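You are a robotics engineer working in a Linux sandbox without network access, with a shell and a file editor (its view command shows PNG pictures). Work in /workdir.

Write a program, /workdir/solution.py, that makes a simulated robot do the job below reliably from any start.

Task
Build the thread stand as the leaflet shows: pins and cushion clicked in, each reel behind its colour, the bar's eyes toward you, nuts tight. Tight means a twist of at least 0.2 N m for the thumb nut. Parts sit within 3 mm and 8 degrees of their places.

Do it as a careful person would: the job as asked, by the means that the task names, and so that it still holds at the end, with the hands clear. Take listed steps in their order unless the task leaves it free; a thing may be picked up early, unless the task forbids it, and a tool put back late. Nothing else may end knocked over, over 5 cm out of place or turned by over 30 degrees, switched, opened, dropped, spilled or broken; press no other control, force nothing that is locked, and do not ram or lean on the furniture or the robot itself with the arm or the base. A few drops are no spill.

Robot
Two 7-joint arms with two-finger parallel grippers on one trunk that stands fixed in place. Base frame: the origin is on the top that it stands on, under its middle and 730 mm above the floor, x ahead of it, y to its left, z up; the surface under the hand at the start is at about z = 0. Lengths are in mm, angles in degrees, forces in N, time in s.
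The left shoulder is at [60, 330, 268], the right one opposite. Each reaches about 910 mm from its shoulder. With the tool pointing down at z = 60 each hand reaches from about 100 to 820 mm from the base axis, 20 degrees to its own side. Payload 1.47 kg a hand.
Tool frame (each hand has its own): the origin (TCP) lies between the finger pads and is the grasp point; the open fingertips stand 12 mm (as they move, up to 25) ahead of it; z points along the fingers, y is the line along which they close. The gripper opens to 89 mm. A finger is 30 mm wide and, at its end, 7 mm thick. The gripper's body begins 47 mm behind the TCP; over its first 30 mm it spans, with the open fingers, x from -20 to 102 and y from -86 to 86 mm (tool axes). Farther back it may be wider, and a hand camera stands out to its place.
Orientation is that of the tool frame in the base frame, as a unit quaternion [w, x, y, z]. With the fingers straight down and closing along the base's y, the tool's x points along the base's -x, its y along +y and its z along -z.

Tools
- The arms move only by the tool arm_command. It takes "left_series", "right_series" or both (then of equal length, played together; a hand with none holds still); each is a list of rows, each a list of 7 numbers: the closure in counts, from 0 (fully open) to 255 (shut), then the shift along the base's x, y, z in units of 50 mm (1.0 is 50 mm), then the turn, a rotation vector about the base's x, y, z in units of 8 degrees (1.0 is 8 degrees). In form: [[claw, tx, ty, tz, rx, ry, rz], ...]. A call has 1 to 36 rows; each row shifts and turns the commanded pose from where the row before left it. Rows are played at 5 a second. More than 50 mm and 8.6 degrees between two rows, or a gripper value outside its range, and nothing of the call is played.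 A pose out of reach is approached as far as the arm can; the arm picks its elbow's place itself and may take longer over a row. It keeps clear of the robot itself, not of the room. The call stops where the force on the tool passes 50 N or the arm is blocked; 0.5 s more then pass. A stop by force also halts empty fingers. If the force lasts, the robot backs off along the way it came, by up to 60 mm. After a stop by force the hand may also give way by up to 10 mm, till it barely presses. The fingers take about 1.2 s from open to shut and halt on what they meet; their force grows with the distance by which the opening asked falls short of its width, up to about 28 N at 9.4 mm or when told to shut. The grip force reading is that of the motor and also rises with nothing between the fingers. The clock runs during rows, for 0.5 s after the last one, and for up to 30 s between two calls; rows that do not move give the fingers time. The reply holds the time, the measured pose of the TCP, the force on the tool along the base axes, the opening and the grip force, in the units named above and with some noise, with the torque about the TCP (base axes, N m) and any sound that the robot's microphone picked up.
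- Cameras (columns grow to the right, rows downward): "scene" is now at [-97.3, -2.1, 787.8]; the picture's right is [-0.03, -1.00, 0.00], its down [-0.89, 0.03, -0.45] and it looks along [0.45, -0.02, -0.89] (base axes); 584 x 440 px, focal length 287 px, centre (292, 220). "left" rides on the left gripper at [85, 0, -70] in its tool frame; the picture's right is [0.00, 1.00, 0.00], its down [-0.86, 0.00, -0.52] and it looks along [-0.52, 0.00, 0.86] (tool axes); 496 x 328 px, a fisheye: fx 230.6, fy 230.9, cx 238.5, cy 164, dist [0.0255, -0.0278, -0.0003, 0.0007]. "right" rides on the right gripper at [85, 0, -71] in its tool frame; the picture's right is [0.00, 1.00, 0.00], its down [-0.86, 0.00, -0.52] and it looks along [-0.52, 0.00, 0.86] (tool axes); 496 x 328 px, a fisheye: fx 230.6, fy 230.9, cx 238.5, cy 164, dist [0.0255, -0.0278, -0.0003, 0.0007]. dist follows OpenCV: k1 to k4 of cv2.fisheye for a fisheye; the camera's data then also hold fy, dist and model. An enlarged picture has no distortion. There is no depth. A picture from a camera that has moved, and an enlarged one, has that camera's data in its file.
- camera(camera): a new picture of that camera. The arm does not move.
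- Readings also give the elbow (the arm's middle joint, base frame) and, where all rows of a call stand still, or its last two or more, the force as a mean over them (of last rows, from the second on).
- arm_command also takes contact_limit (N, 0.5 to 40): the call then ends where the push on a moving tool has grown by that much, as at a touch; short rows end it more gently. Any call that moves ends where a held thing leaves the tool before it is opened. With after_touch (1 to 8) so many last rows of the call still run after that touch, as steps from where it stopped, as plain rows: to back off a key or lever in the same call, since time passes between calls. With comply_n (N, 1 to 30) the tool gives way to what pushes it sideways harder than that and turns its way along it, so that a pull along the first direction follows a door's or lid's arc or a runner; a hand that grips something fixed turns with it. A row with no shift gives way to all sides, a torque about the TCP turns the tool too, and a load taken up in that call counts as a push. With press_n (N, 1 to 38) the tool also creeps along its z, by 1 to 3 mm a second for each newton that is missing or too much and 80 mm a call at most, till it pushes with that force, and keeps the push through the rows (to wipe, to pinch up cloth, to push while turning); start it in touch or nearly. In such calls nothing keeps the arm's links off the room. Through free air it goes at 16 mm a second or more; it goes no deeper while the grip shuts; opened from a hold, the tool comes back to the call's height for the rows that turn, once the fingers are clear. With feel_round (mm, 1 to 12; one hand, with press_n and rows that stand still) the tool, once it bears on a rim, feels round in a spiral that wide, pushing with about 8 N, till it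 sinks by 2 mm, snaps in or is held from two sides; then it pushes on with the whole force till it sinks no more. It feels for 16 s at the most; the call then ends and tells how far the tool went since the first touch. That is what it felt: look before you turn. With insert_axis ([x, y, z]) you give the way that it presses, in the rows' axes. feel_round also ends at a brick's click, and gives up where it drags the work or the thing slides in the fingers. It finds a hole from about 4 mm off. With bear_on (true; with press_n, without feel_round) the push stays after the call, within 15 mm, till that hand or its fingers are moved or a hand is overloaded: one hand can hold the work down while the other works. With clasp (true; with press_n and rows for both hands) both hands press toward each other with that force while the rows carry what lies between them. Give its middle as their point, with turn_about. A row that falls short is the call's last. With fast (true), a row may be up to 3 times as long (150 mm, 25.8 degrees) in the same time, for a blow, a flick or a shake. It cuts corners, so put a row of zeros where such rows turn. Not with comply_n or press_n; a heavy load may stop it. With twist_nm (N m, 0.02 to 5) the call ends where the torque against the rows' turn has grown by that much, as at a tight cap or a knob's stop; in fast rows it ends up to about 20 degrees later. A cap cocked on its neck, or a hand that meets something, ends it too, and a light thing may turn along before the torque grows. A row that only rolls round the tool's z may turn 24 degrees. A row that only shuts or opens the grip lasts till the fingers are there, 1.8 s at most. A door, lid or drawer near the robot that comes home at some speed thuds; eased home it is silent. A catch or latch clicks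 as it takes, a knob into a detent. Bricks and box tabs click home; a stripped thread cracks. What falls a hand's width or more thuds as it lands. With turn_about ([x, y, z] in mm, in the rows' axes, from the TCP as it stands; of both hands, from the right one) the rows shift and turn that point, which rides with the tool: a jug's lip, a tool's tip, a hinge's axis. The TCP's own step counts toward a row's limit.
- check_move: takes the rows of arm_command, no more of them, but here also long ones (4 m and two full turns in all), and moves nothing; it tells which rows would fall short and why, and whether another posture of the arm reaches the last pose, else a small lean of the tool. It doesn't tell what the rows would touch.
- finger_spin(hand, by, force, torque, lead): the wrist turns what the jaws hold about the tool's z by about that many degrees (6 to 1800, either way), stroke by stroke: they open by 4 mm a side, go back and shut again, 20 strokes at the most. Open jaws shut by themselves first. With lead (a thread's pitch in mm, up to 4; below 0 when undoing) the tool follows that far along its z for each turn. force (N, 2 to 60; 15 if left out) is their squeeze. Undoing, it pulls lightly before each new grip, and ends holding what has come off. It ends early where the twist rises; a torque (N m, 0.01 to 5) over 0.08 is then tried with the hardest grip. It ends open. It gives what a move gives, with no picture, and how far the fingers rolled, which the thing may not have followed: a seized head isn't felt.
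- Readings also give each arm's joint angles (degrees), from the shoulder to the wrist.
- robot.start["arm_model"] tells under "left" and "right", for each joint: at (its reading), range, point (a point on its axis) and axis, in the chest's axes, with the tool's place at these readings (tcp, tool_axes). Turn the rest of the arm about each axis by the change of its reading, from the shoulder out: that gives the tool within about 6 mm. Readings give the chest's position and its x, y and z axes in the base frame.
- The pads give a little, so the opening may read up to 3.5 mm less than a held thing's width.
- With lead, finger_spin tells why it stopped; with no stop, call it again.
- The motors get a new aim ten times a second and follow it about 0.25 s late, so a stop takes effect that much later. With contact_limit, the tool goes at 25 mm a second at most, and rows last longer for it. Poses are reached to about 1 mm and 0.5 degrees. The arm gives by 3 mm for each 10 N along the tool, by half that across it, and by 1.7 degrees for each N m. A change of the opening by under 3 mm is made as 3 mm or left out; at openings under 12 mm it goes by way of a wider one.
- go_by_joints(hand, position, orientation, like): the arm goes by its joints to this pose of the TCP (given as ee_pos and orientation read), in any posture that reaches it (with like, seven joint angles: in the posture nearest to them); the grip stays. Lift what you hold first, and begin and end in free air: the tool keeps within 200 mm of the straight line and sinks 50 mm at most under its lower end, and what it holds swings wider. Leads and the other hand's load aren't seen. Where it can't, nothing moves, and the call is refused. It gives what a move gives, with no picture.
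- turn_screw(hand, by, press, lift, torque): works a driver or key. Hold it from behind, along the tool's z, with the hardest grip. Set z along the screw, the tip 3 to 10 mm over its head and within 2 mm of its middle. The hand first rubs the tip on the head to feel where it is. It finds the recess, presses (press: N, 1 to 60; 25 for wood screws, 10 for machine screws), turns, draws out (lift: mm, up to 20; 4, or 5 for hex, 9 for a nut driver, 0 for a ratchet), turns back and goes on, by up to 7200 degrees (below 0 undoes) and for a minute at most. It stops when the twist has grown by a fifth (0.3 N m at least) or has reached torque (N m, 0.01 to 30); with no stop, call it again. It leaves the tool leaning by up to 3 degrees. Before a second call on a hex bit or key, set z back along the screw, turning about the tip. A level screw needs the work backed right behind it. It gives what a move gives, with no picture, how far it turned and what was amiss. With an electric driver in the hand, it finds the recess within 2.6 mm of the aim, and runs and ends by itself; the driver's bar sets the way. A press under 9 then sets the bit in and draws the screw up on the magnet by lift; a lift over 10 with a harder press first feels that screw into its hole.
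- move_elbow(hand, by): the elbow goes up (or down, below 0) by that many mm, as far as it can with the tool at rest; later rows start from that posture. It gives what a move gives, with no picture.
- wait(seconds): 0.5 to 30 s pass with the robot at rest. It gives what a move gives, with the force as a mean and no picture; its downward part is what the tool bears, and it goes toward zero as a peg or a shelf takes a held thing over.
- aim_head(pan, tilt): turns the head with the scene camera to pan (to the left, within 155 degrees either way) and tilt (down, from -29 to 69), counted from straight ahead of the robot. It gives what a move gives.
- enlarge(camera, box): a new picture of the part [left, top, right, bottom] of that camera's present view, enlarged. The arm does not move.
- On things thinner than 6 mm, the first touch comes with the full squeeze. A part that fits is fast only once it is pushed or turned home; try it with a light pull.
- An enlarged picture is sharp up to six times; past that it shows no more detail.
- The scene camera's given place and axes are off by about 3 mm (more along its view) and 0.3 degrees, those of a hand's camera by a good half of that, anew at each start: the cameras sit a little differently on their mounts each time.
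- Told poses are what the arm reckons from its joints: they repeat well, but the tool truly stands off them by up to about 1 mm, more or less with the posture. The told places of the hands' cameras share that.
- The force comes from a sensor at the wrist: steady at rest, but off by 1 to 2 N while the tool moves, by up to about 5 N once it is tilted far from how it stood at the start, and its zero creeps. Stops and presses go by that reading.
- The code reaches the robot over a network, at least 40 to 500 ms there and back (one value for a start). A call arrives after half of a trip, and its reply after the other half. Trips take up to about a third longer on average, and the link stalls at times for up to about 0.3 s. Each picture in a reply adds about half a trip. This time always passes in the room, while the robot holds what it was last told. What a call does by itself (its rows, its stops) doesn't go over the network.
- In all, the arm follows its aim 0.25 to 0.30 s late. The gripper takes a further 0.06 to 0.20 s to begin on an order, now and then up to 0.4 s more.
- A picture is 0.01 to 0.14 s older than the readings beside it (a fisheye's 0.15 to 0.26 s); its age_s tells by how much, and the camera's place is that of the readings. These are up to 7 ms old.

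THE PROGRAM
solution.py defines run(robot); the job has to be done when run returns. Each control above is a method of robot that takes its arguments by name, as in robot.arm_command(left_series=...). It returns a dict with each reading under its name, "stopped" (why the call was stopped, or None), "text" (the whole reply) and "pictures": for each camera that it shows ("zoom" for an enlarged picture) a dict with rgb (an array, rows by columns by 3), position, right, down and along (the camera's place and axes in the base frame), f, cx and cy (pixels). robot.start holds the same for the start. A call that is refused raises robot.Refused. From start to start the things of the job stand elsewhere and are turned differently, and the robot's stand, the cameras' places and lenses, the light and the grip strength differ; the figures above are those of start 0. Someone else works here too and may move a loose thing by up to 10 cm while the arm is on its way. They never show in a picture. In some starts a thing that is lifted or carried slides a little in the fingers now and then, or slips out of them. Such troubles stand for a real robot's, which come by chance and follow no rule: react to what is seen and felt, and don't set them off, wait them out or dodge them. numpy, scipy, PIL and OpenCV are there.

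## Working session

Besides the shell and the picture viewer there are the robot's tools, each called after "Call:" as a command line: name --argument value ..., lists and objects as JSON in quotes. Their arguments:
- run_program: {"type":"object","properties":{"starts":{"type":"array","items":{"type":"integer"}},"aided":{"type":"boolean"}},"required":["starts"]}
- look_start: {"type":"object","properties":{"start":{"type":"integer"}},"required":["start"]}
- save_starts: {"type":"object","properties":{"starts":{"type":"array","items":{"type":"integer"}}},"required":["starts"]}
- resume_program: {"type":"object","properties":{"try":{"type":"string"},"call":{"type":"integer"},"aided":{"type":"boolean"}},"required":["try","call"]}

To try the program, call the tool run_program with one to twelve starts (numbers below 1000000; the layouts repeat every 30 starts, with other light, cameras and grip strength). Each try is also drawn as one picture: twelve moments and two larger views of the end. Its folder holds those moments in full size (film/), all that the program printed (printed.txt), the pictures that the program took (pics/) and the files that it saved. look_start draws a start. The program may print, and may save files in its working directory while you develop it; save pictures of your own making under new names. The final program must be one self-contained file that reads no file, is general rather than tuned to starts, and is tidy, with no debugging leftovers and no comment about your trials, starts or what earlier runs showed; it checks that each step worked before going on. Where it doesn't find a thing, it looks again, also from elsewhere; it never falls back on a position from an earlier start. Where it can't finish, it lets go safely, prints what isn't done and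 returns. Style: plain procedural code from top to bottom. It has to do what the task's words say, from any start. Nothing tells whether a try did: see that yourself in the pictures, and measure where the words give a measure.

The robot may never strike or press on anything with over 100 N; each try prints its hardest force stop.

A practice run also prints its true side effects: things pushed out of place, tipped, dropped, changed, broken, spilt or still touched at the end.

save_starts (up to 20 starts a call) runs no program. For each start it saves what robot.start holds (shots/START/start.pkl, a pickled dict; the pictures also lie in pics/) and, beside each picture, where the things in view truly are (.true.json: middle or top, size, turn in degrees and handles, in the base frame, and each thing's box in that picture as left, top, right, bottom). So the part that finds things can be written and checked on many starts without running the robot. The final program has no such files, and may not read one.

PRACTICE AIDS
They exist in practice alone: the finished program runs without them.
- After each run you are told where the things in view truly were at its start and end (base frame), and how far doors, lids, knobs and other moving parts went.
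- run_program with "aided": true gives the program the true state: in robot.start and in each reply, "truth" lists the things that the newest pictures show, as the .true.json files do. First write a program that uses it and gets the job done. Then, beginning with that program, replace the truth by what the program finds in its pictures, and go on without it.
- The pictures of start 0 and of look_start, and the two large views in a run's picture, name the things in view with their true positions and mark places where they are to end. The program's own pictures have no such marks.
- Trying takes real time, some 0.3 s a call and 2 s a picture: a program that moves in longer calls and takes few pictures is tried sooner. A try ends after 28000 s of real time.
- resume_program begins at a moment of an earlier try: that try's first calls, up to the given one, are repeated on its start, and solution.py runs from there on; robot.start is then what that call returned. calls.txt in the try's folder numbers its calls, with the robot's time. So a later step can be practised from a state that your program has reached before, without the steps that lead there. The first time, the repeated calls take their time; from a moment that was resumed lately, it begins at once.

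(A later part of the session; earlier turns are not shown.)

Call:
run_program --starts '[522,523,524,525,526,527,528,529,530,531,532,533]'

```text
start 522: the program ran to its end; ended at 1356 s after 489 calls; force stops 0; side effects: none; picture: runs/044_start522/film.png
truly, at the start (base frame, mm): thread stand base middle [356.0, 138.0, 64.0], turned -22.0 degrees; cotton reel middle [375.0, 323.0, 30.0], turned 0.0 degrees; cotton reel middle [315.0, 387.0, 30.0], turned 0.0 degrees; cotton reel middle [435.0, 323.0, 30.0], turned 0.0 degrees; cotton reel middle [315.0, 323.0, 30.0], turned 0.0 degrees; cotton reel middle [435.0, 387.0, 30.0], turned 0.0 degrees; cotton reel middle [375.0, 387.0, 30.0], turned 0.0 degrees; thimble middle [450.0, -280.0, 9.0], turned -178.0 degrees; guide bar middle [405.0, -120.0, 20.0], turned 0.0 degrees; reel pin middle [300.0, -165.0, 45.0], turned 0.0 degrees; reel pin middle [300.0, -210.0, 45.0], turned 0.0 degrees; reel pin middle [335.0, -165.0, 45.0], turned 0.0 degrees; reel pin middle [335.0, -210.0, 45.0], turned 0.0 degrees; reel pin middle [370.0, -165.0, 45.0], turned 0.0 degrees; reel pin middle [370.0, -210.0, 45.0], turned 0.0 degrees; pin cushion middle [419.0, -188.0, 30.0], turned 0.0 degrees
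truly, at the end (base frame, mm): thread stand base middle [316.0, 78.0, 64.0], turned -88.0 degrees; cotton reel middle [282.0, 184.0, 43.0], turned -120.0 degrees; cotton reel middle [283.0, 142.0, 43.0], turned -80.0 degrees; cotton reel middle [285.0, 99.0, 43.0], turned -72.0 degrees; cotton reel middle [286.0, 55.0, 43.0], turned -90.0 degrees; cotton reel middle [289.0, 12.0, 43.0], turned -108.0 degrees; cotton reel middle [292.0, -31.0, 43.0], turned -89.0 degrees; thimble middle [360.0, 34.0, 27.0], turned -8.0 degrees; guide bar middle [355.0, 80.0, 111.0], turned -88.0 degrees; reel pin middle [284.0, 141.0, 42.0], turned 96.0 degrees; reel pin middle [282.0, 184.0, 42.0], turned 50.0 degrees; reel pin middle [287.0, 56.0, 42.0], turned 66.0 degrees; reel pin middle [285.0, 98.0, 42.0], turned 14.0 degrees; reel pin middle [291.0, -30.0, 42.0], turned 47.0 degrees; reel pin middle [289.0, 13.0, 42.0], turned 0.0 degrees; pin cushion middle [357.0, 120.0, 27.0], turned 22.0 degrees
The thread stand is built.

start 523: the program ran to its end; ended at 1211 s after 444 calls; force stops 0; side effects: none; picture: runs/044_start523/film.png
truly, at the start (base frame, mm): thread stand base middle [302.0, -38.0, 64.0], turned -149.0 degrees; cotton reel middle [325.0, 223.0, 30.0], turned 0.0 degrees; cotton reel middle [265.0, 287.0, 30.0], turned 0.0 degrees; cotton reel middle [385.0, 223.0, 30.0], turned 0.0 degrees; cotton reel middle [265.0, 223.0, 30.0], turned 0.0 degrees; cotton reel middle [385.0, 287.0, 30.0], turned 0.0 degrees; cotton reel middle [325.0, 287.0, 30.0], turned 0.0 degrees; thimble middle [435.0, -402.0, 11.0], turned -70.0 degrees; guide bar middle [355.0, -220.0, 20.0], turned 0.0 degrees; reel pin middle [250.0, -265.0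, 45.0], turned 0.0 degrees; reel pin middle [250.0, -310.0, 45.0], turned 0.0 degrees; reel pin middle [285.0, -265.0, 45.0], turned 0.0 degrees; reel pin middle [285.0, -310.0, 45.0], turned 0.0 degrees; reel pin middle [320.0, -265.0, 45.0], turned 0.0 degrees; reel pin middle [320.0, -310.0, 45.0], turned 0.0 degrees; pin cushion middle [369.0, -288.0, 30.0], turned 0.0 degrees
truly, at the end (base frame, mm): thread stand base middle [240.0, -2.0, 64.0], turned -91.0 degrees; cotton reel middle [212.0, 107.0, 43.0], turned -107.0 degrees; cotton reel middle [211.0, 63.0, 43.0], turned -65.0 degrees; cotton reel middle [211.0, 20.0, 43.0], turned -53.0 degrees; cotton reel middle [210.0, -23.0, 43.0], turned -67.0 degrees; cotton reel middle [208.0, -66.0, 43.0], turned -90.0 degrees; cotton reel middle [208.0, -108.0, 43.0], turned -66.0 degrees; thimble middle [281.0, -48.0, 27.0], turned -9.0 degrees; guide bar middle [279.0, -2.0, 111.0], turned -92.0 degrees; reel pin middle [213.0, 107.0, 42.0], turned 145.0 degrees; reel pin middle [211.0, 64.0, 42.0], turned -48.0 degrees; reel pin middle [209.0, -22.0, 42.0], turned 66.0 degrees; reel pin middle [210.0, 21.0, 42.0], turned 89.0 degrees; reel pin middle [208.0, -65.0, 42.0], turned 6.0 degrees; reel pin middle [207.0, -108.0, 42.0], turned 100.0 degrees; pin cushion middle [283.0, 37.0, 27.0], turned 30.0 degrees
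The thread stand is built.

start 524: the program ran to its end; ended at 1404 s after 492 calls; force stops 0; side effects: none; picture: runs/044_start524/film.png
truly, at the start (base frame, mm): thread stand base middle [248.0, 16.0, 64.0], turned 160.0 degrees; cotton reel middle [275.0, 223.0, 30.0], turned 0.0 degrees; cotton reel middle [215.0, 287.0, 30.0], turned 0.0 degrees; cotton reel middle [335.0, 223.0, 30.0], turned 0.0 degrees; cotton reel middle [215.0, 223.0, 30.0], turned 0.0 degrees; cotton reel middle [335.0, 287.0, 30.0], turned 0.0 degrees; cotton reel middle [275.0, 287.0, 30.0], turned 0.0 degrees; thimble middle [337.0, -405.0, 11.0], turned 17.0 degrees; guide bar middle [305.0, -220.0, 20.0], turned 0.0 degrees; reel pin middle [200.0, -265.0, 45.0], turned 0.0 degrees; reel pin middle [200.0, -310.0, 45.0], turned 0.0 degrees; reel pin middle [235.0, -265.0, 45.0], turned 0.0 degrees; reel pin middle [235.0, -310.0, 45.0], turned 0.0 degrees; reel pin middle [270.0, -265.0, 45.0], turned 0.0 degrees; reel pin middle [270.0, -310.0, 45.0], turned 0.0 degrees; pin cushion middle [319.0, -288.0, 30.0], turned 0.0 degrees
truly, at the end (base frame, mm): thread stand base middle [240.0, 1.0, 64.0], turned -92.0 degrees; cotton reel middle [213.0, 109.0, 43.0], turned -107.0 degrees; cotton reel middle [212.0, 66.0, 43.0], turned -77.0 degrees; cotton reel middle [210.0, 24.0, 43.0], turned -44.0 degrees; cotton reel middle [209.0, -20.0, 43.0], turned -68.0 degrees; cotton reel middle [208.0, -63.0, 43.0], turned -90.0 degrees; cotton reel middle [208.0, -106.0, 43.0], turned -60.0 degrees; thimble middle [281.0, -45.0, 27.0], turned 83.0 degrees; guide bar middle [279.0, 1.0, 111.0], turned -92.0 degrees; reel pin middle [213.0, 109.0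, 42.0], turned 76.0 degrees; reel pin middle [212.0, 66.0, 42.0], turned -12.0 degrees; reel pin middle [211.0, 23.0, 42.0], turned -58.0 degrees; reel pin middle [210.0, -20.0, 42.0], turned -30.0 degrees; reel pin middle [207.0, -106.0, 42.0], turned 41.0 degrees; reel pin middle [208.0, -63.0, 42.0], turned -5.0 degrees; pin cushion middle [283.0, 40.0, 27.0], turned 30.0 degrees
The thread stand is built.

start 525: the program ran to its end; ended at 1398 s after 513 calls; force stops 0; side effects: none; picture: runs/044_start525/film.png
truly, at the start (base frame, mm): thread stand base middle [283.0, -3.0, 64.0], turned 94.0 degrees; cotton reel middle [275.0, 223.0, 30.0], turned 0.0 degrees; cotton reel middle [215.0, 287.0, 30.0], turned 0.0 degrees; cotton reel middle [335.0, 223.0, 30.0], turned 0.0 degrees; cotton reel middle [215.0, 223.0, 30.0], turned 0.0 degrees; cotton reel middle [335.0, 287.0, 30.0], turned 0.0 degrees; cotton reel middle [275.0, 287.0, 30.0], turned 0.0 degrees; thimble middle [324.0, -401.0, 11.0], turned 119.0 degrees; guide bar middle [305.0, -220.0, 20.0], turned 0.0 degrees; reel pin middle [200.0, -265.0, 45.0], turned 0.0 degrees; reel pin middle [200.0, -310.0, 45.0], turned 0.0 degrees; reel pin middle [235.0, -265.0, 45.0], turned 0.0 degrees; reel pin middle [235.0, -310.0, 45.0], turned 0.0 degrees; reel pin middle [270.0, -265.0, 45.0], turned 0.0 degrees; reel pin middle [270.0, -310.0, 45.0], turned 0.0 degrees; pin cushion middle [319.0, -288.0, 30.0], turned 0.0 degrees
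truly, at the end (base frame, mm): thread stand base middle [239.0, -1.0, 64.0], turned -92.0 degrees; cotton reel middle [213.0, 108.0, 43.0], turned -107.0 degrees; cotton reel middle [213.0, 65.0, 43.0], turned -78.0 degrees; cotton reel middle [210.0, 22.0, 43.0], turned -42.0 degrees; cotton reel middle [209.0, -22.0, 43.0], turned -68.0 degrees; cotton reel middle [207.0, -65.0, 43.0], turned -90.0 degrees; cotton reel middle [206.0, -108.0, 43.0], turned -43.0 degrees; thimble middle [280.0, -47.0, 27.0], turned -175.0 degrees; guide bar middle [278.0, -2.0, 111.0], turned -92.0 degrees; reel pin middle [213.0, 108.0, 42.0], turned 79.0 degrees; reel pin middle [212.0, 65.0, 42.0], turned -8.0 degrees; reel pin middle [209.0, -21.0, 42.0], turned -5.0 degrees; reel pin middle [210.0, 22.0, 42.0], turned -19.0 degrees; reel pin middle [205.0, -107.0, 42.0], turned 47.0 degrees; reel pin middle [207.0, -64.0, 42.0], turned -2.0 degrees; pin cushion middle [283.0, 37.0, 27.0], turned 42.0 degrees
The thread stand is built.

start 526: the program ran to its end; ended at 1456 s after 462 calls; force stops 0; side effects: none; picture: runs/044_start526/film.png
truly, at the start (base frame, mm): thread stand base middle [352.0, 6.0, 64.0], turned -98.0 degrees; cotton reel middle [375.0, 223.0, 30.0], turned 0.0 degrees; cotton reel middle [315.0, 287.0, 30.0], turned 0.0 degrees; cotton reel middle [435.0, 223.0, 30.0], turned 0.0 degrees; cotton reel middle [315.0, 223.0, 30.0], turned 0.0 degrees; cotton reel middle [435.0, 287.0, 30.0], turned 0.0 degrees; cotton reel middle [375.0, 287.0, 30.0], turned 0.0 degrees; thimble middle [392.0, -391.0, 11.0], turned 108.0 degrees; guide bar middle [405.0, -220.0, 20.0], turned 0.0 degrees; reel pin middle [300.0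, -265.0, 45.0], turned 0.0 degrees; reel pin middle [300.0, -310.0, 45.0], turned 0.0 degrees; reel pin middle [335.0, -265.0, 45.0], turned 0.0 degrees; reel pin middle [335.0, -310.0, 45.0], turned 0.0 degrees; reel pin middle [370.0, -265.0, 45.0], turned 0.0 degrees; reel pin middle [370.0, -310.0, 45.0], turned 0.0 degrees; pin cushion middle [419.0, -288.0, 30.0], turned 0.0 degrees
truly, at the end (base frame, mm): thread stand base middle [240.0, 1.0, 64.0], turned -92.0 degrees; cotton reel middle [213.0, 109.0, 43.0], turned -106.0 degrees; cotton reel middle [212.0, 67.0, 43.0], turned -53.0 degrees; cotton reel middle [211.0, 23.0, 43.0], turned -59.0 degrees; cotton reel middle [210.0, -20.0, 43.0], turned -112.0 degrees; cotton reel middle [209.0, -63.0, 43.0], turned -90.0 degrees; cotton reel middle [207.0, -106.0, 43.0], turned -126.0 degrees; thimble middle [281.0, -44.0, 27.0], turned 167.0 degrees; guide bar middle [278.0, 1.0, 111.0], turned -92.0 degrees; reel pin middle [213.0, 110.0, 42.0], turned 131.0 degrees; reel pin middle [212.0, 67.0, 42.0], turned 68.0 degrees; reel pin middle [209.0, -19.0, 42.0], turned 66.0 degrees; reel pin middle [211.0, 24.0, 42.0], turned 50.0 degrees; reel pin middle [207.0, -105.0, 42.0], turned 44.0 degrees; reel pin middle [208.0, -62.0, 42.0], turned 7.0 degrees; pin cushion middle [283.0, 40.0, 27.0], turned 30.0 degrees
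The thread stand is built.

start 527: the program ran to its end; ended at 1253 s after 471 calls; force stops 0; side effects: none; picture: runs/044_start527/film.png
truly, at the start (base frame, mm): thread stand base middle [330.0, 118.0, 64.0], turned 18.0 degrees; cotton reel middle [377.0, 317.0, 30.0], turned 5.0 degrees; cotton reel middle [312.0, 375.0, 30.0], turned 5.0 degrees; cotton reel middle [437.0, 322.0, 30.0], turned 5.0 degrees; cotton reel middle [317.0, 311.0, 30.0], turned 5.0 degrees; cotton reel middle [431.0, 386.0, 30.0], turned 5.0 degrees; cotton reel middle [372.0, 381.0, 30.0], turned 5.0 degrees; thimble middle [475.0, -188.0, 17.0], turned 0.0 degrees; guide bar middle [405.0, -120.0, 20.0], turned 0.0 degrees; reel pin middle [300.0, -165.0, 45.0], turned 0.0 degrees; reel pin middle [300.0, -210.0, 45.0], turned 0.0 degrees; reel pin middle [335.0, -165.0, 45.0], turned 0.0 degrees; reel pin middle [335.0, -210.0, 45.0], turned 0.0 degrees; reel pin middle [370.0, -165.0, 45.0], turned 0.0 degrees; reel pin middle [370.0, -210.0, 45.0], turned 0.0 degrees; pin cushion middle [419.0, -188.0, 30.0], turned 0.0 degrees
truly, at the end (base frame, mm): thread stand base middle [324.0, 84.0, 64.0], turned -88.0 degrees; cotton reel middle [291.0, 190.0, 43.0], turned -103.0 degrees; cotton reel middle [292.0, 148.0, 43.0], turned -80.0 degrees; cotton reel middle [294.0, 105.0, 43.0], turned -67.0 degrees; cotton reel middle [294.0, 62.0, 43.0], turned -91.0 degrees; cotton reel middle [295.0, 19.0, 43.0], turned -98.0 degrees; cotton reel middle [297.0, -24.0, 43.0], turned -80.0 degrees; thimble middle [367.0, 41.0, 27.0], turned 29.0 degrees; guide bar middle [362.0, 86.0, 111.0], turned -88.0 degrees; reel pin middle [292.0, 148.0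, 42.0], turned 96.0 degrees; reel pin middle [291.0, 191.0, 42.0], turned 32.0 degrees; reel pin middle [294.0, 62.0, 42.0], turned 102.0 degrees; reel pin middle [293.0, 105.0, 42.0], turned 14.0 degrees; reel pin middle [295.0, 19.0, 42.0], turned -1.0 degrees; reel pin middle [296.0, -24.0, 42.0], turned 41.0 degrees; pin cushion middle [364.0, 125.0, 27.0], turned 23.0 degrees
The thread stand is built.

start 528: the program ran to its end; ended at 1423 s after 510 calls; force stops 0; side effects: none; picture: runs/044_start528/film.png
truly, at the start (base frame, mm): thread stand base middle [417.0, -3.0, 64.0], turned -102.0 degrees; cotton reel middle [375.0, 223.0, 30.0], turned 0.0 degrees; cotton reel middle [315.0, 287.0, 30.0], turned 0.0 degrees; cotton reel middle [435.0, 223.0, 30.0], turned 0.0 degrees; cotton reel middle [315.0, 223.0, 30.0], turned 0.0 degrees; cotton reel middle [435.0, 287.0, 30.0], turned 0.0 degrees; cotton reel middle [375.0, 287.0, 30.0], turned 0.0 degrees; thimble middle [415.0, -368.0, 11.0], turned 135.0 degrees; guide bar middle [405.0, -220.0, 20.0], turned 0.0 degrees; reel pin middle [300.0, -265.0, 45.0], turned 0.0 degrees; reel pin middle [300.0, -310.0, 45.0], turned 0.0 degrees; reel pin middle [335.0, -265.0, 45.0], turned 0.0 degrees; reel pin middle [335.0, -310.0, 45.0], turned 0.0 degrees; reel pin middle [370.0, -265.0, 45.0], turned 0.0 degrees; reel pin middle [370.0, -310.0, 45.0], turned 0.0 degrees; pin cushion middle [419.0, -288.0, 30.0], turned 0.0 degrees
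truly, at the end (base frame, mm): thread stand base middle [258.0, 1.0, 64.0], turned -92.0 degrees; cotton reel middle [230.0, 109.0, 43.0], turned -106.0 degrees; cotton reel middle [229.0, 66.0, 43.0], turned -35.0 degrees; cotton reel middle [228.0, 23.0, 43.0], turned -60.0 degrees; cotton reel middle [227.0, -20.0, 43.0], turned -97.0 degrees; cotton reel middle [226.0, -64.0, 43.0], turned -90.0 degrees; cotton reel middle [225.0, -106.0, 43.0], turned -114.0 degrees; thimble middle [299.0, -45.0, 27.0], turned -171.0 degrees; guide bar middle [296.0, 0.0, 111.0], turned -92.0 degrees; reel pin middle [230.0, 66.0, 42.0], turned 96.0 degrees; reel pin middle [231.0, 109.0, 42.0], turned 143.0 degrees; reel pin middle [228.0, 23.0, 42.0], turned 94.0 degrees; reel pin middle [227.0, -20.0, 42.0], turned 41.0 degrees; reel pin middle [226.0, -63.0, 42.0], turned 42.0 degrees; reel pin middle [224.0, -106.0, 42.0], turned 66.0 degrees; pin cushion middle [301.0, 40.0, 27.0], turned 30.0 degrees
The thread stand is built.

start 529: the program ran to its end; ended at 1410 s after 514 calls; force stops 0; side effects: none; picture: runs/044_start529/film.png
truly, at the start (base frame, mm): thread stand base middle [315.0, -9.0, 64.0], turned 169.0 degrees; cotton reel middle [325.0, 173.0, 30.0], turned 0.0 degrees; cotton reel middle [265.0, 237.0, 30.0], turned 0.0 degrees; cotton reel middle [385.0, 173.0, 30.0], turned 0.0 degrees; cotton reel middle [265.0, 173.0, 30.0], turned 0.0 degrees; cotton reel middle [385.0, 237.0, 30.0], turned 0.0 degrees; cotton reel middle [325.0, 237.0, 30.0], turned 0.0 degrees; thimble middle [339.0, -438.0, 9.0], turned -173.0 degrees; guide bar middle [355.0, -270.0, 20.0], turned 0.0 degrees; reel pin middle [250.0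, -315.0, 45.0], turned 0.0 degrees; reel pin middle [250.0, -360.0, 45.0], turned 0.0 degrees; reel pin middle [285.0, -315.0, 45.0], turned 0.0 degrees; reel pin middle [285.0, -360.0, 45.0], turned 0.0 degrees; reel pin middle [320.0, -315.0, 45.0], turned 0.0 degrees; reel pin middle [320.0, -360.0, 45.0], turned 0.0 degrees; pin cushion middle [369.0, -338.0, 30.0], turned 0.0 degrees
truly, at the end (base frame, mm): thread stand base middle [275.0, -46.0, 64.0], turned -92.0 degrees; cotton reel middle [248.0, 62.0, 43.0], turned -108.0 degrees; cotton reel middle [247.0, 20.0, 43.0], turned -60.0 degrees; cotton reel middle [245.0, -24.0, 43.0], turned -59.0 degrees; cotton reel middle [244.0, -67.0, 43.0], turned -67.0 degrees; cotton reel middle [243.0, -110.0, 43.0], turned -84.0 degrees; cotton reel middle [242.0, -153.0, 43.0], turned -54.0 degrees; thimble middle [316.0, -92.0, 27.0], turned -104.0 degrees; guide bar middle [313.0, -46.0, 111.0], turned -92.0 degrees; reel pin middle [247.0, 20.0, 42.0], turned -24.0 degrees; reel pin middle [248.0, 63.0, 42.0], turned -163.0 degrees; reel pin middle [246.0, -23.0, 42.0], turned 9.0 degrees; reel pin middle [244.0, -66.0, 42.0], turned 35.0 degrees; reel pin middle [243.0, -109.0, 42.0], turned 90.0 degrees; reel pin middle [242.0, -152.0, 42.0], turned 64.0 degrees; pin cushion middle [318.0, -7.0, 27.0], turned 44.0 degrees
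The thread stand is built.

start 530: the program ran to its end; ended at 1381 s after 472 calls; force stops 0; side effects: none; picture: runs/044_start530/film.png
truly, at the start (base frame, mm): thread stand base middle [251.0, 23.0, 64.0], turned 92.0 degrees; cotton reel middle [274.0, 225.0, 30.0], turned -4.0 degrees; cotton reel middle [219.0, 293.0, 30.0], turned -4.0 degrees; cotton reel middle [334.0, 220.0, 30.0], turned -4.0 degrees; cotton reel middle [214.0, 229.0, 30.0], turned -4.0 degrees; cotton reel middle [339.0, 284.0, 30.0], turned -4.0 degrees; cotton reel middle [279.0, 289.0, 30.0], turned -4.0 degrees; thimble middle [285.0, -396.0, 11.0], turned -133.0 degrees; guide bar middle [305.0, -220.0, 20.0], turned 0.0 degrees; reel pin middle [200.0, -265.0, 45.0], turned 0.0 degrees; reel pin middle [200.0, -310.0, 45.0], turned 0.0 degrees; reel pin middle [235.0, -265.0, 45.0], turned 0.0 degrees; reel pin middle [235.0, -310.0, 45.0], turned 0.0 degrees; reel pin middle [270.0, -265.0, 45.0], turned 0.0 degrees; reel pin middle [270.0, -310.0, 45.0], turned 0.0 degrees; pin cushion middle [319.0, -288.0, 30.0], turned 0.0 degrees
truly, at the end (base frame, mm): thread stand base middle [240.0, 2.0, 64.0], turned -92.0 degrees; cotton reel middle [213.0, 110.0, 43.0], turned -112.0 degrees; cotton reel middle [212.0, 67.0, 43.0], turned -74.0 degrees; cotton reel middle [211.0, 24.0, 43.0], turned -57.0 degrees; cotton reel middle [209.0, -18.0, 43.0], turned -74.0 degrees; cotton reel middle [209.0, -61.0, 43.0], turned -94.0 degrees; cotton reel middle [207.0, -105.0, 43.0], turned -70.0 degrees; thimble middle [282.0, -44.0, 27.0], turned -66.0 degrees; guide bar middle [279.0, 1.0, 111.0], turned -92.0 degrees; reel pin middle [213.0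, 111.0, 42.0], turned 84.0 degrees; reel pin middle [212.0, 67.0, 42.0], turned -11.0 degrees; reel pin middle [211.0, 25.0, 42.0], turned -58.0 degrees; reel pin middle [209.0, -18.0, 42.0], turned -30.0 degrees; reel pin middle [207.0, -104.0, 42.0], turned 53.0 degrees; reel pin middle [208.0, -61.0, 42.0], turned 4.0 degrees; pin cushion middle [283.0, 41.0, 27.0], turned 29.0 degrees
The thread stand is built.

start 531: the program ran to its end; ended at 1229 s after 464 calls; force stops 0; side effects: none; picture: runs/044_start531/film.png
truly, at the start (base frame, mm): thread stand base middle [334.0, -101.0, 64.0], turned 163.0 degrees; cotton reel middle [375.0, 173.0, 30.0], turned 0.0 degrees; cotton reel middle [315.0, 237.0, 30.0], turned 0.0 degrees; cotton reel middle [435.0, 173.0, 30.0], turned 0.0 degrees; cotton reel middle [315.0, 173.0, 30.0], turned 0.0 degrees; cotton reel middle [435.0, 237.0, 30.0], turned 0.0 degrees; cotton reel middle [375.0, 237.0, 30.0], turned 0.0 degrees; thimble middle [371.0, -448.0, 11.0], turned 147.0 degrees; guide bar middle [405.0, -270.0, 20.0], turned 0.0 degrees; reel pin middle [300.0, -315.0, 45.0], turned 0.0 degrees; reel pin middle [300.0, -360.0, 45.0], turned 0.0 degrees; reel pin middle [335.0, -315.0, 45.0], turned 0.0 degrees; reel pin middle [335.0, -360.0, 45.0], turned 0.0 degrees; reel pin middle [370.0, -315.0, 45.0], turned 0.0 degrees; reel pin middle [370.0, -360.0, 45.0], turned 0.0 degrees; pin cushion middle [419.0, -338.0, 30.0], turned 0.0 degrees
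truly, at the end (base frame, mm): thread stand base middle [283.0, -53.0, 64.0], turned -92.0 degrees; cotton reel middle [257.0, 55.0, 43.0], turned -108.0 degrees; cotton reel middle [256.0, 13.0, 43.0], turned -53.0 degrees; cotton reel middle [255.0, -30.0, 43.0], turned -66.0 degrees; cotton reel middle [252.0, -74.0, 43.0], turned -67.0 degrees; cotton reel middle [251.0, -117.0, 43.0], turned -84.0 degrees; cotton reel middle [250.0, -160.0, 43.0], turned -66.0 degrees; thimble middle [325.0, -99.0, 27.0], turned -148.0 degrees; guide bar middle [322.0, -53.0, 111.0], turned -92.0 degrees; reel pin middle [257.0, 56.0, 42.0], turned 106.0 degrees; reel pin middle [256.0, 13.0, 42.0], turned 78.0 degrees; reel pin middle [254.0, -30.0, 42.0], turned 85.0 degrees; reel pin middle [253.0, -73.0, 42.0], turned 36.0 degrees; reel pin middle [251.0, -116.0, 42.0], turned 89.0 degrees; reel pin middle [250.0, -159.0, 42.0], turned 66.0 degrees; pin cushion middle [327.0, -14.0, 27.0], turned 44.0 degrees
The thread stand is built.

start 532: the program ran to its end; ended at 1212 s after 450 calls; force stops 0; side effects: none; picture: runs/044_start532/film.png
truly, at the start (base frame, mm): thread stand base middle [346.0, -6.0, 64.0], turned -138.0 degrees; cotton reel middle [375.0, 223.0, 30.0], turned 0.0 degrees; cotton reel middle [315.0, 287.0, 30.0], turned 0.0 degrees; cotton reel middle [435.0, 223.0, 30.0], turned 0.0 degrees; cotton reel middle [315.0, 223.0, 30.0], turned 0.0 degrees; cotton reel middle [435.0, 287.0, 30.0], turned 0.0 degrees; cotton reel middle [375.0, 287.0, 30.0], turned 0.0 degrees; thimble middle [390.0, -388.0, 11.0], turned 19.0 degrees; guide bar middle [411.0, -205.0, 19.0], turned -10.0 degrees; reel pin middle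 [300.0, -265.0, 45.0], turned 0.0 degrees; reel pin middle [300.0, -310.0, 45.0], turned 0.0 degrees; reel pin middle [335.0, -265.0, 45.0], turned 0.0 degrees; reel pin middle [335.0, -310.0, 45.0], turned 0.0 degrees; reel pin middle [370.0, -265.0, 45.0], turned 0.0 degrees; reel pin middle [370.0, -310.0, 45.0], turned 0.0 degrees; pin cushion middle [419.0, -288.0, 30.0], turned 0.0 degrees
truly, at the end (base frame, mm): thread stand base middle [240.0, 6.0, 64.0], turned -92.0 degrees; cotton reel middle [212.0, 114.0, 43.0], turned -107.0 degrees; cotton reel middle [212.0, 71.0, 43.0], turned -59.0 degrees; cotton reel middle [211.0, 28.0, 43.0], turned -60.0 degrees; cotton reel middle [209.0, -15.0, 43.0], turned -77.0 degrees; cotton reel middle [208.0, -57.0, 43.0], turned -90.0 degrees; cotton reel middle [207.0, -100.0, 43.0], turned -126.0 degrees; thimble middle [280.0, -39.0, 27.0], turned 80.0 degrees; guide bar middle [278.0, 6.0, 111.0], turned -92.0 degrees; reel pin middle [211.0, 72.0, 42.0], turned 93.0 degrees; reel pin middle [212.0, 115.0, 42.0], turned -140.0 degrees; reel pin middle [210.0, 29.0, 42.0], turned 50.0 degrees; reel pin middle [209.0, -14.0, 42.0], turned 78.0 degrees; reel pin middle [207.0, -100.0, 42.0], turned 81.0 degrees; reel pin middle [208.0, -57.0, 42.0], turned 6.0 degrees; pin cushion middle [283.0, 45.0, 27.0], turned 30.0 degrees
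The thread stand is built.

start 533: the program ran to its end; ended at 1356 s after 500 calls; force stops 0; side effects: none; picture: runs/044_start533/film.png
truly, at the start (base frame, mm): thread stand base middle [288.0, -64.0, 64.0], turned 122.0 degrees; cotton reel middle [322.0, 176.0, 30.0], turned -1.0 degrees; cotton reel middle [263.0, 241.0, 30.0], turned -1.0 degrees; cotton reel middle [382.0, 176.0, 30.0], turned -1.0 degrees; cotton reel middle [262.0, 177.0, 30.0], turned -1.0 degrees; cotton reel middle [393.0, 239.0, 30.0], turned -10.0 degrees; cotton reel middle [323.0, 240.0, 30.0], turned -1.0 degrees; thimble middle [271.0, -451.0, 11.0], turned -102.0 degrees; guide bar middle [355.0, -270.0, 20.0], turned 0.0 degrees; reel pin middle [250.0, -315.0, 45.0], turned 0.0 degrees; reel pin middle [250.0, -360.0, 45.0], turned 0.0 degrees; reel pin middle [285.0, -315.0, 45.0], turned 0.0 degrees; reel pin middle [285.0, -360.0, 45.0], turned 0.0 degrees; reel pin middle [320.0, -315.0, 45.0], turned 0.0 degrees; reel pin middle [320.0, -360.0, 45.0], turned 0.0 degrees; pin cushion middle [369.0, -338.0, 30.0], turned 0.0 degrees
truly, at the end (base frame, mm): thread stand base middle [272.0, -40.0, 64.0], turned -91.0 degrees; cotton reel middle [245.0, 67.0, 43.0], turned -108.0 degrees; cotton reel middle [243.0, 25.0, 43.0], turned -60.0 degrees; cotton reel middle [242.0, -18.0, 43.0], turned -44.0 degrees; cotton reel middle [242.0, -61.0, 43.0], turned -67.0 degrees; cotton reel middle [240.0, -104.0, 43.0], turned -95.0 degrees; cotton reel middle [239.0, -147.0, 43.0], turned -97.0 degrees; thimble middle [313.0, -86.0, 27.0], turned -30.0 degrees; guide bar middle [310.0, -41.0, 111.0], turned -91.0 degrees; reel pin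 middle [245.0, 68.0, 42.0], turned 145.0 degrees; reel pin middle [244.0, 25.0, 42.0], turned -12.0 degrees; reel pin middle [242.0, -18.0, 42.0], turned 10.0 degrees; reel pin middle [241.0, -61.0, 42.0], turned 36.0 degrees; reel pin middle [239.0, -147.0, 42.0], turned 62.0 degrees; reel pin middle [240.0, -104.0, 42.0], turned 89.0 degrees; pin cushion middle [315.0, -1.0, 27.0], turned 44.0 degrees
The thread stand is built.
```

```bash
cd /workdir && cat dev/end.py dev/pre.py && python dev/end.py '044*' && for d in runs/044_start*; do echo $d spins=$(grep -c finger_spin $d/calls.txt) heads=$(grep -c aim_head $d/calls.txt); done
```

```text
import sys,glob,cv2,numpy as np,json,re
rows=[]
for d in sorted(glob.glob('/workdir/runs/'+sys.argv[1]),key=lambda d:int(d.split('start')[1])):
    im=cv2.imread(sorted(glob.glob(d+'/film/*.png'))[-1])
    H,W=im.shape[:2]; c=im[int(.30*H):int(.66*H),int(.30*W):int(.70*W)]
    c=cv2.resize(c,(450,306),interpolation=cv2.INTER_CUBIC); cv2.putText(c,d.split('/')[-1],(3,14),0,0.5,(0,255,255),1)
    z=cv2.resize(cv2.imread(sorted(glob.glob(d+'/pics/*.png'),key=lambda f:int(f.split('/')[-1].split('_')[0]))[-1]),(153,153))
    z=np.vstack([z,np.zeros_like(z)])
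    rows.append(np.hstack([c,z]))
    print(d.split('/')[-1], 'spins', open(d+'/calls.txt').read().count('finger_spin'))
while len(rows)%3: rows.append(np.zeros_like(rows[0]))
cv2.imwrite('/workdir/pics/o.png',np.vstack([np.hstack(rows[i:i+3]) for i in range(0,len(rows),3)]))
import sys,glob,json,cv2,numpy as np
exec(open('/workdir/dev/dv.py').read())
ims=[];tx=[]
for d in sys.argv[2:]:
    F=sorted(glob.glob(f'/workdir/runs/{d}/pics/*_zoom.png')); J=[json.load(open(f[:-3]+'json')) for f in F]
    C=[int(l.split()[0]) for l in open(f'/workdir/runs/{d}/calls.txt') if 'enlarge' in l]
    sc=[j['position'][2]>600 for j in J]
    starts=[i for i in range(1,len(F)-14) if not sc[i-1] and C[i+12]-C[i]==12 and sc[i]]
    starts=[i for i in range(1,len(F)-14) if C[i+13]-C[i]==13 and C[i]-C[i-1]>1][1:]
    for i in starts:
        for k in range(int(sys.argv[1]),0,-1):
            ims.append(cv2.imread(F[i-k])); tx.append(f"{d[-3:]} c{C[i-k]} (S{C[i]}) {np.round(J[i-k]['position']).astype(int).tolist()}")
mont(ims,cols=6,cell=310,texts=tx)
044_start522 spins 6
044_start523 spins 6
044_start524 spins 7
044_start525 spins 6
044_start526 spins 6
044_start527 spins 6
044_start528 spins 6
044_start529 spins 6
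044_start530 spins 6
044_start531 spins 6
044_start532 spins 6
044_start533 spins 6
runs/044_start522 spins=6 heads=0
runs/044_start523 spins=6 heads=0
runs/044_start524 spins=7 heads=0
runs/044_start525 spins=6 heads=0
runs/044_start526 spins=6 heads=0
runs/044_start527 spins=6 heads=0
runs/044_start528 spins=6 heads=0
runs/044_start529 spins=6 heads=0
runs/044_start530 spins=6 heads=0
runs/044_start531 spins=6 heads=0
runs/044_start532 spins=6 heads=0
runs/044_start533 spins=6 heads=0
```

View /workdir/pics/o.png

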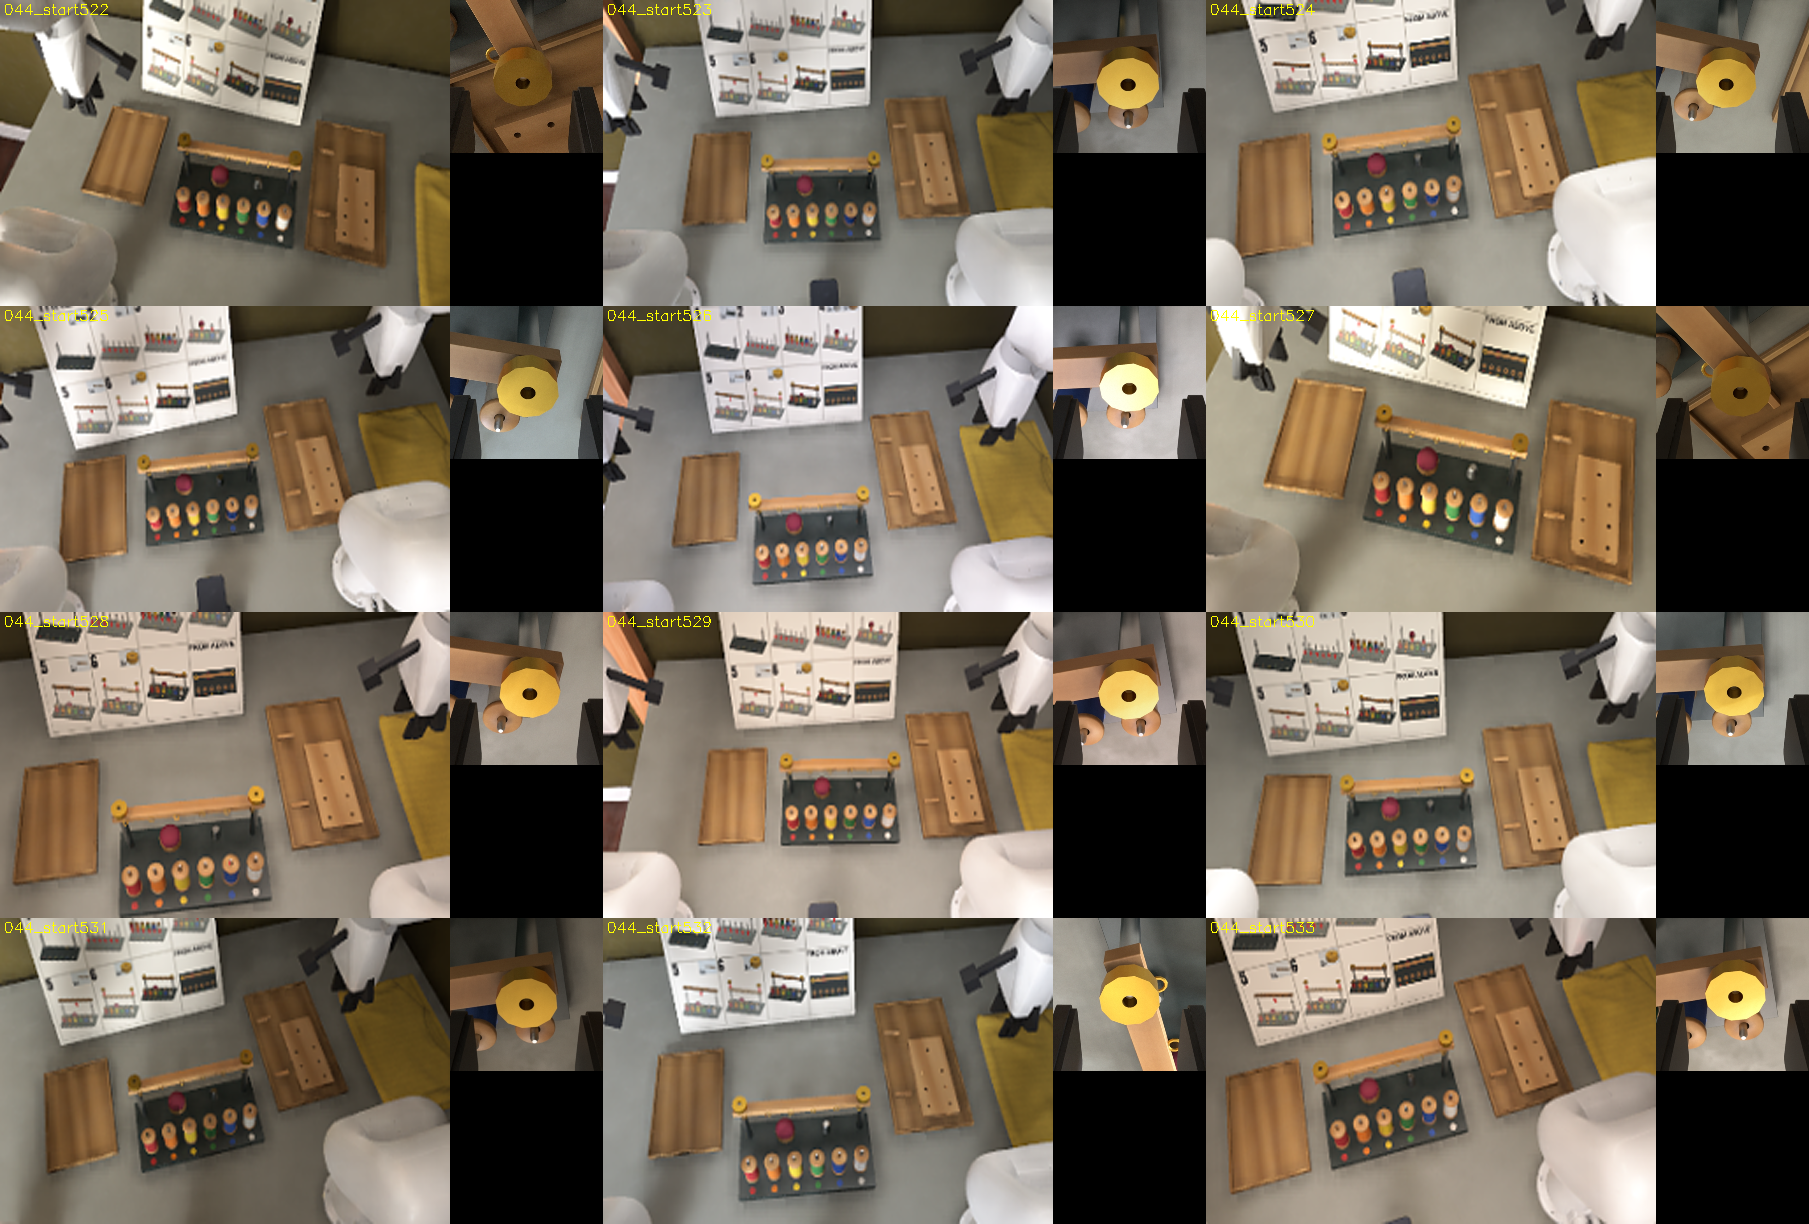

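```bash
cd /workdir && grep -n finger_spin runs/044_start524/calls.txt; grep -n finger_spin runs/044_start523/calls.txt; ls runs/044_start524; head -c 600 runs/044_start524/calls.txt; python dev/pre.py 2 $(cd runs; ls -d 044_start*)
```

```text
420:420 977.3 s finger_spin
421:421 1039.8 s finger_spin
422:422 1087.1 s finger_spin
448:448 1197.6 s finger_spin
449:449 1260.2 s finger_spin
450:450 1286.3 s finger_spin
486:486 1394.5 s finger_spin
412:412 906.0 s finger_spin
413:413 968.6 s finger_spin
414:414 1004.0 s finger_spin
436:436 1105.5 s finger_spin
437:437 1168.0 s finger_spin
438:438 1202.4 s finger_spin
calls.txt
film
film.png
pics
printed.txt
solution.py
1 2.1 s arm_command
2 5.9 s arm_command
3 8.6 s go_by_joints
4 14.3 s go_by_joints
5 14.6 s enlarge
6 14.9 s enlarge
7 15.3 s enlarge
8 19.8 s arm_command
9 23.7 s go_by_joints
10 26.4 s arm_command
11 30.9 s go_by_joints
12 33.6 s arm_command
13 37.8 s arm_command
14 40.0 s arm_command
15 42.8 s arm_command
16 45.2 s arm_command
17 47.0 s arm_command
18 51.1 s go_by_joints
19 55.4 s go_by_joints
20 55.7 s enlarge
21 56.0 s enlarge
22 56.4 s enlarge
23 60.2 s arm_command
24 64.7 s go_by_joints
25 67.3 s arm_command
26 71.4 s go_by_joints
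27 74.1 s arm_command
28 78.4 s arm_command
29 80.6 s ar
```

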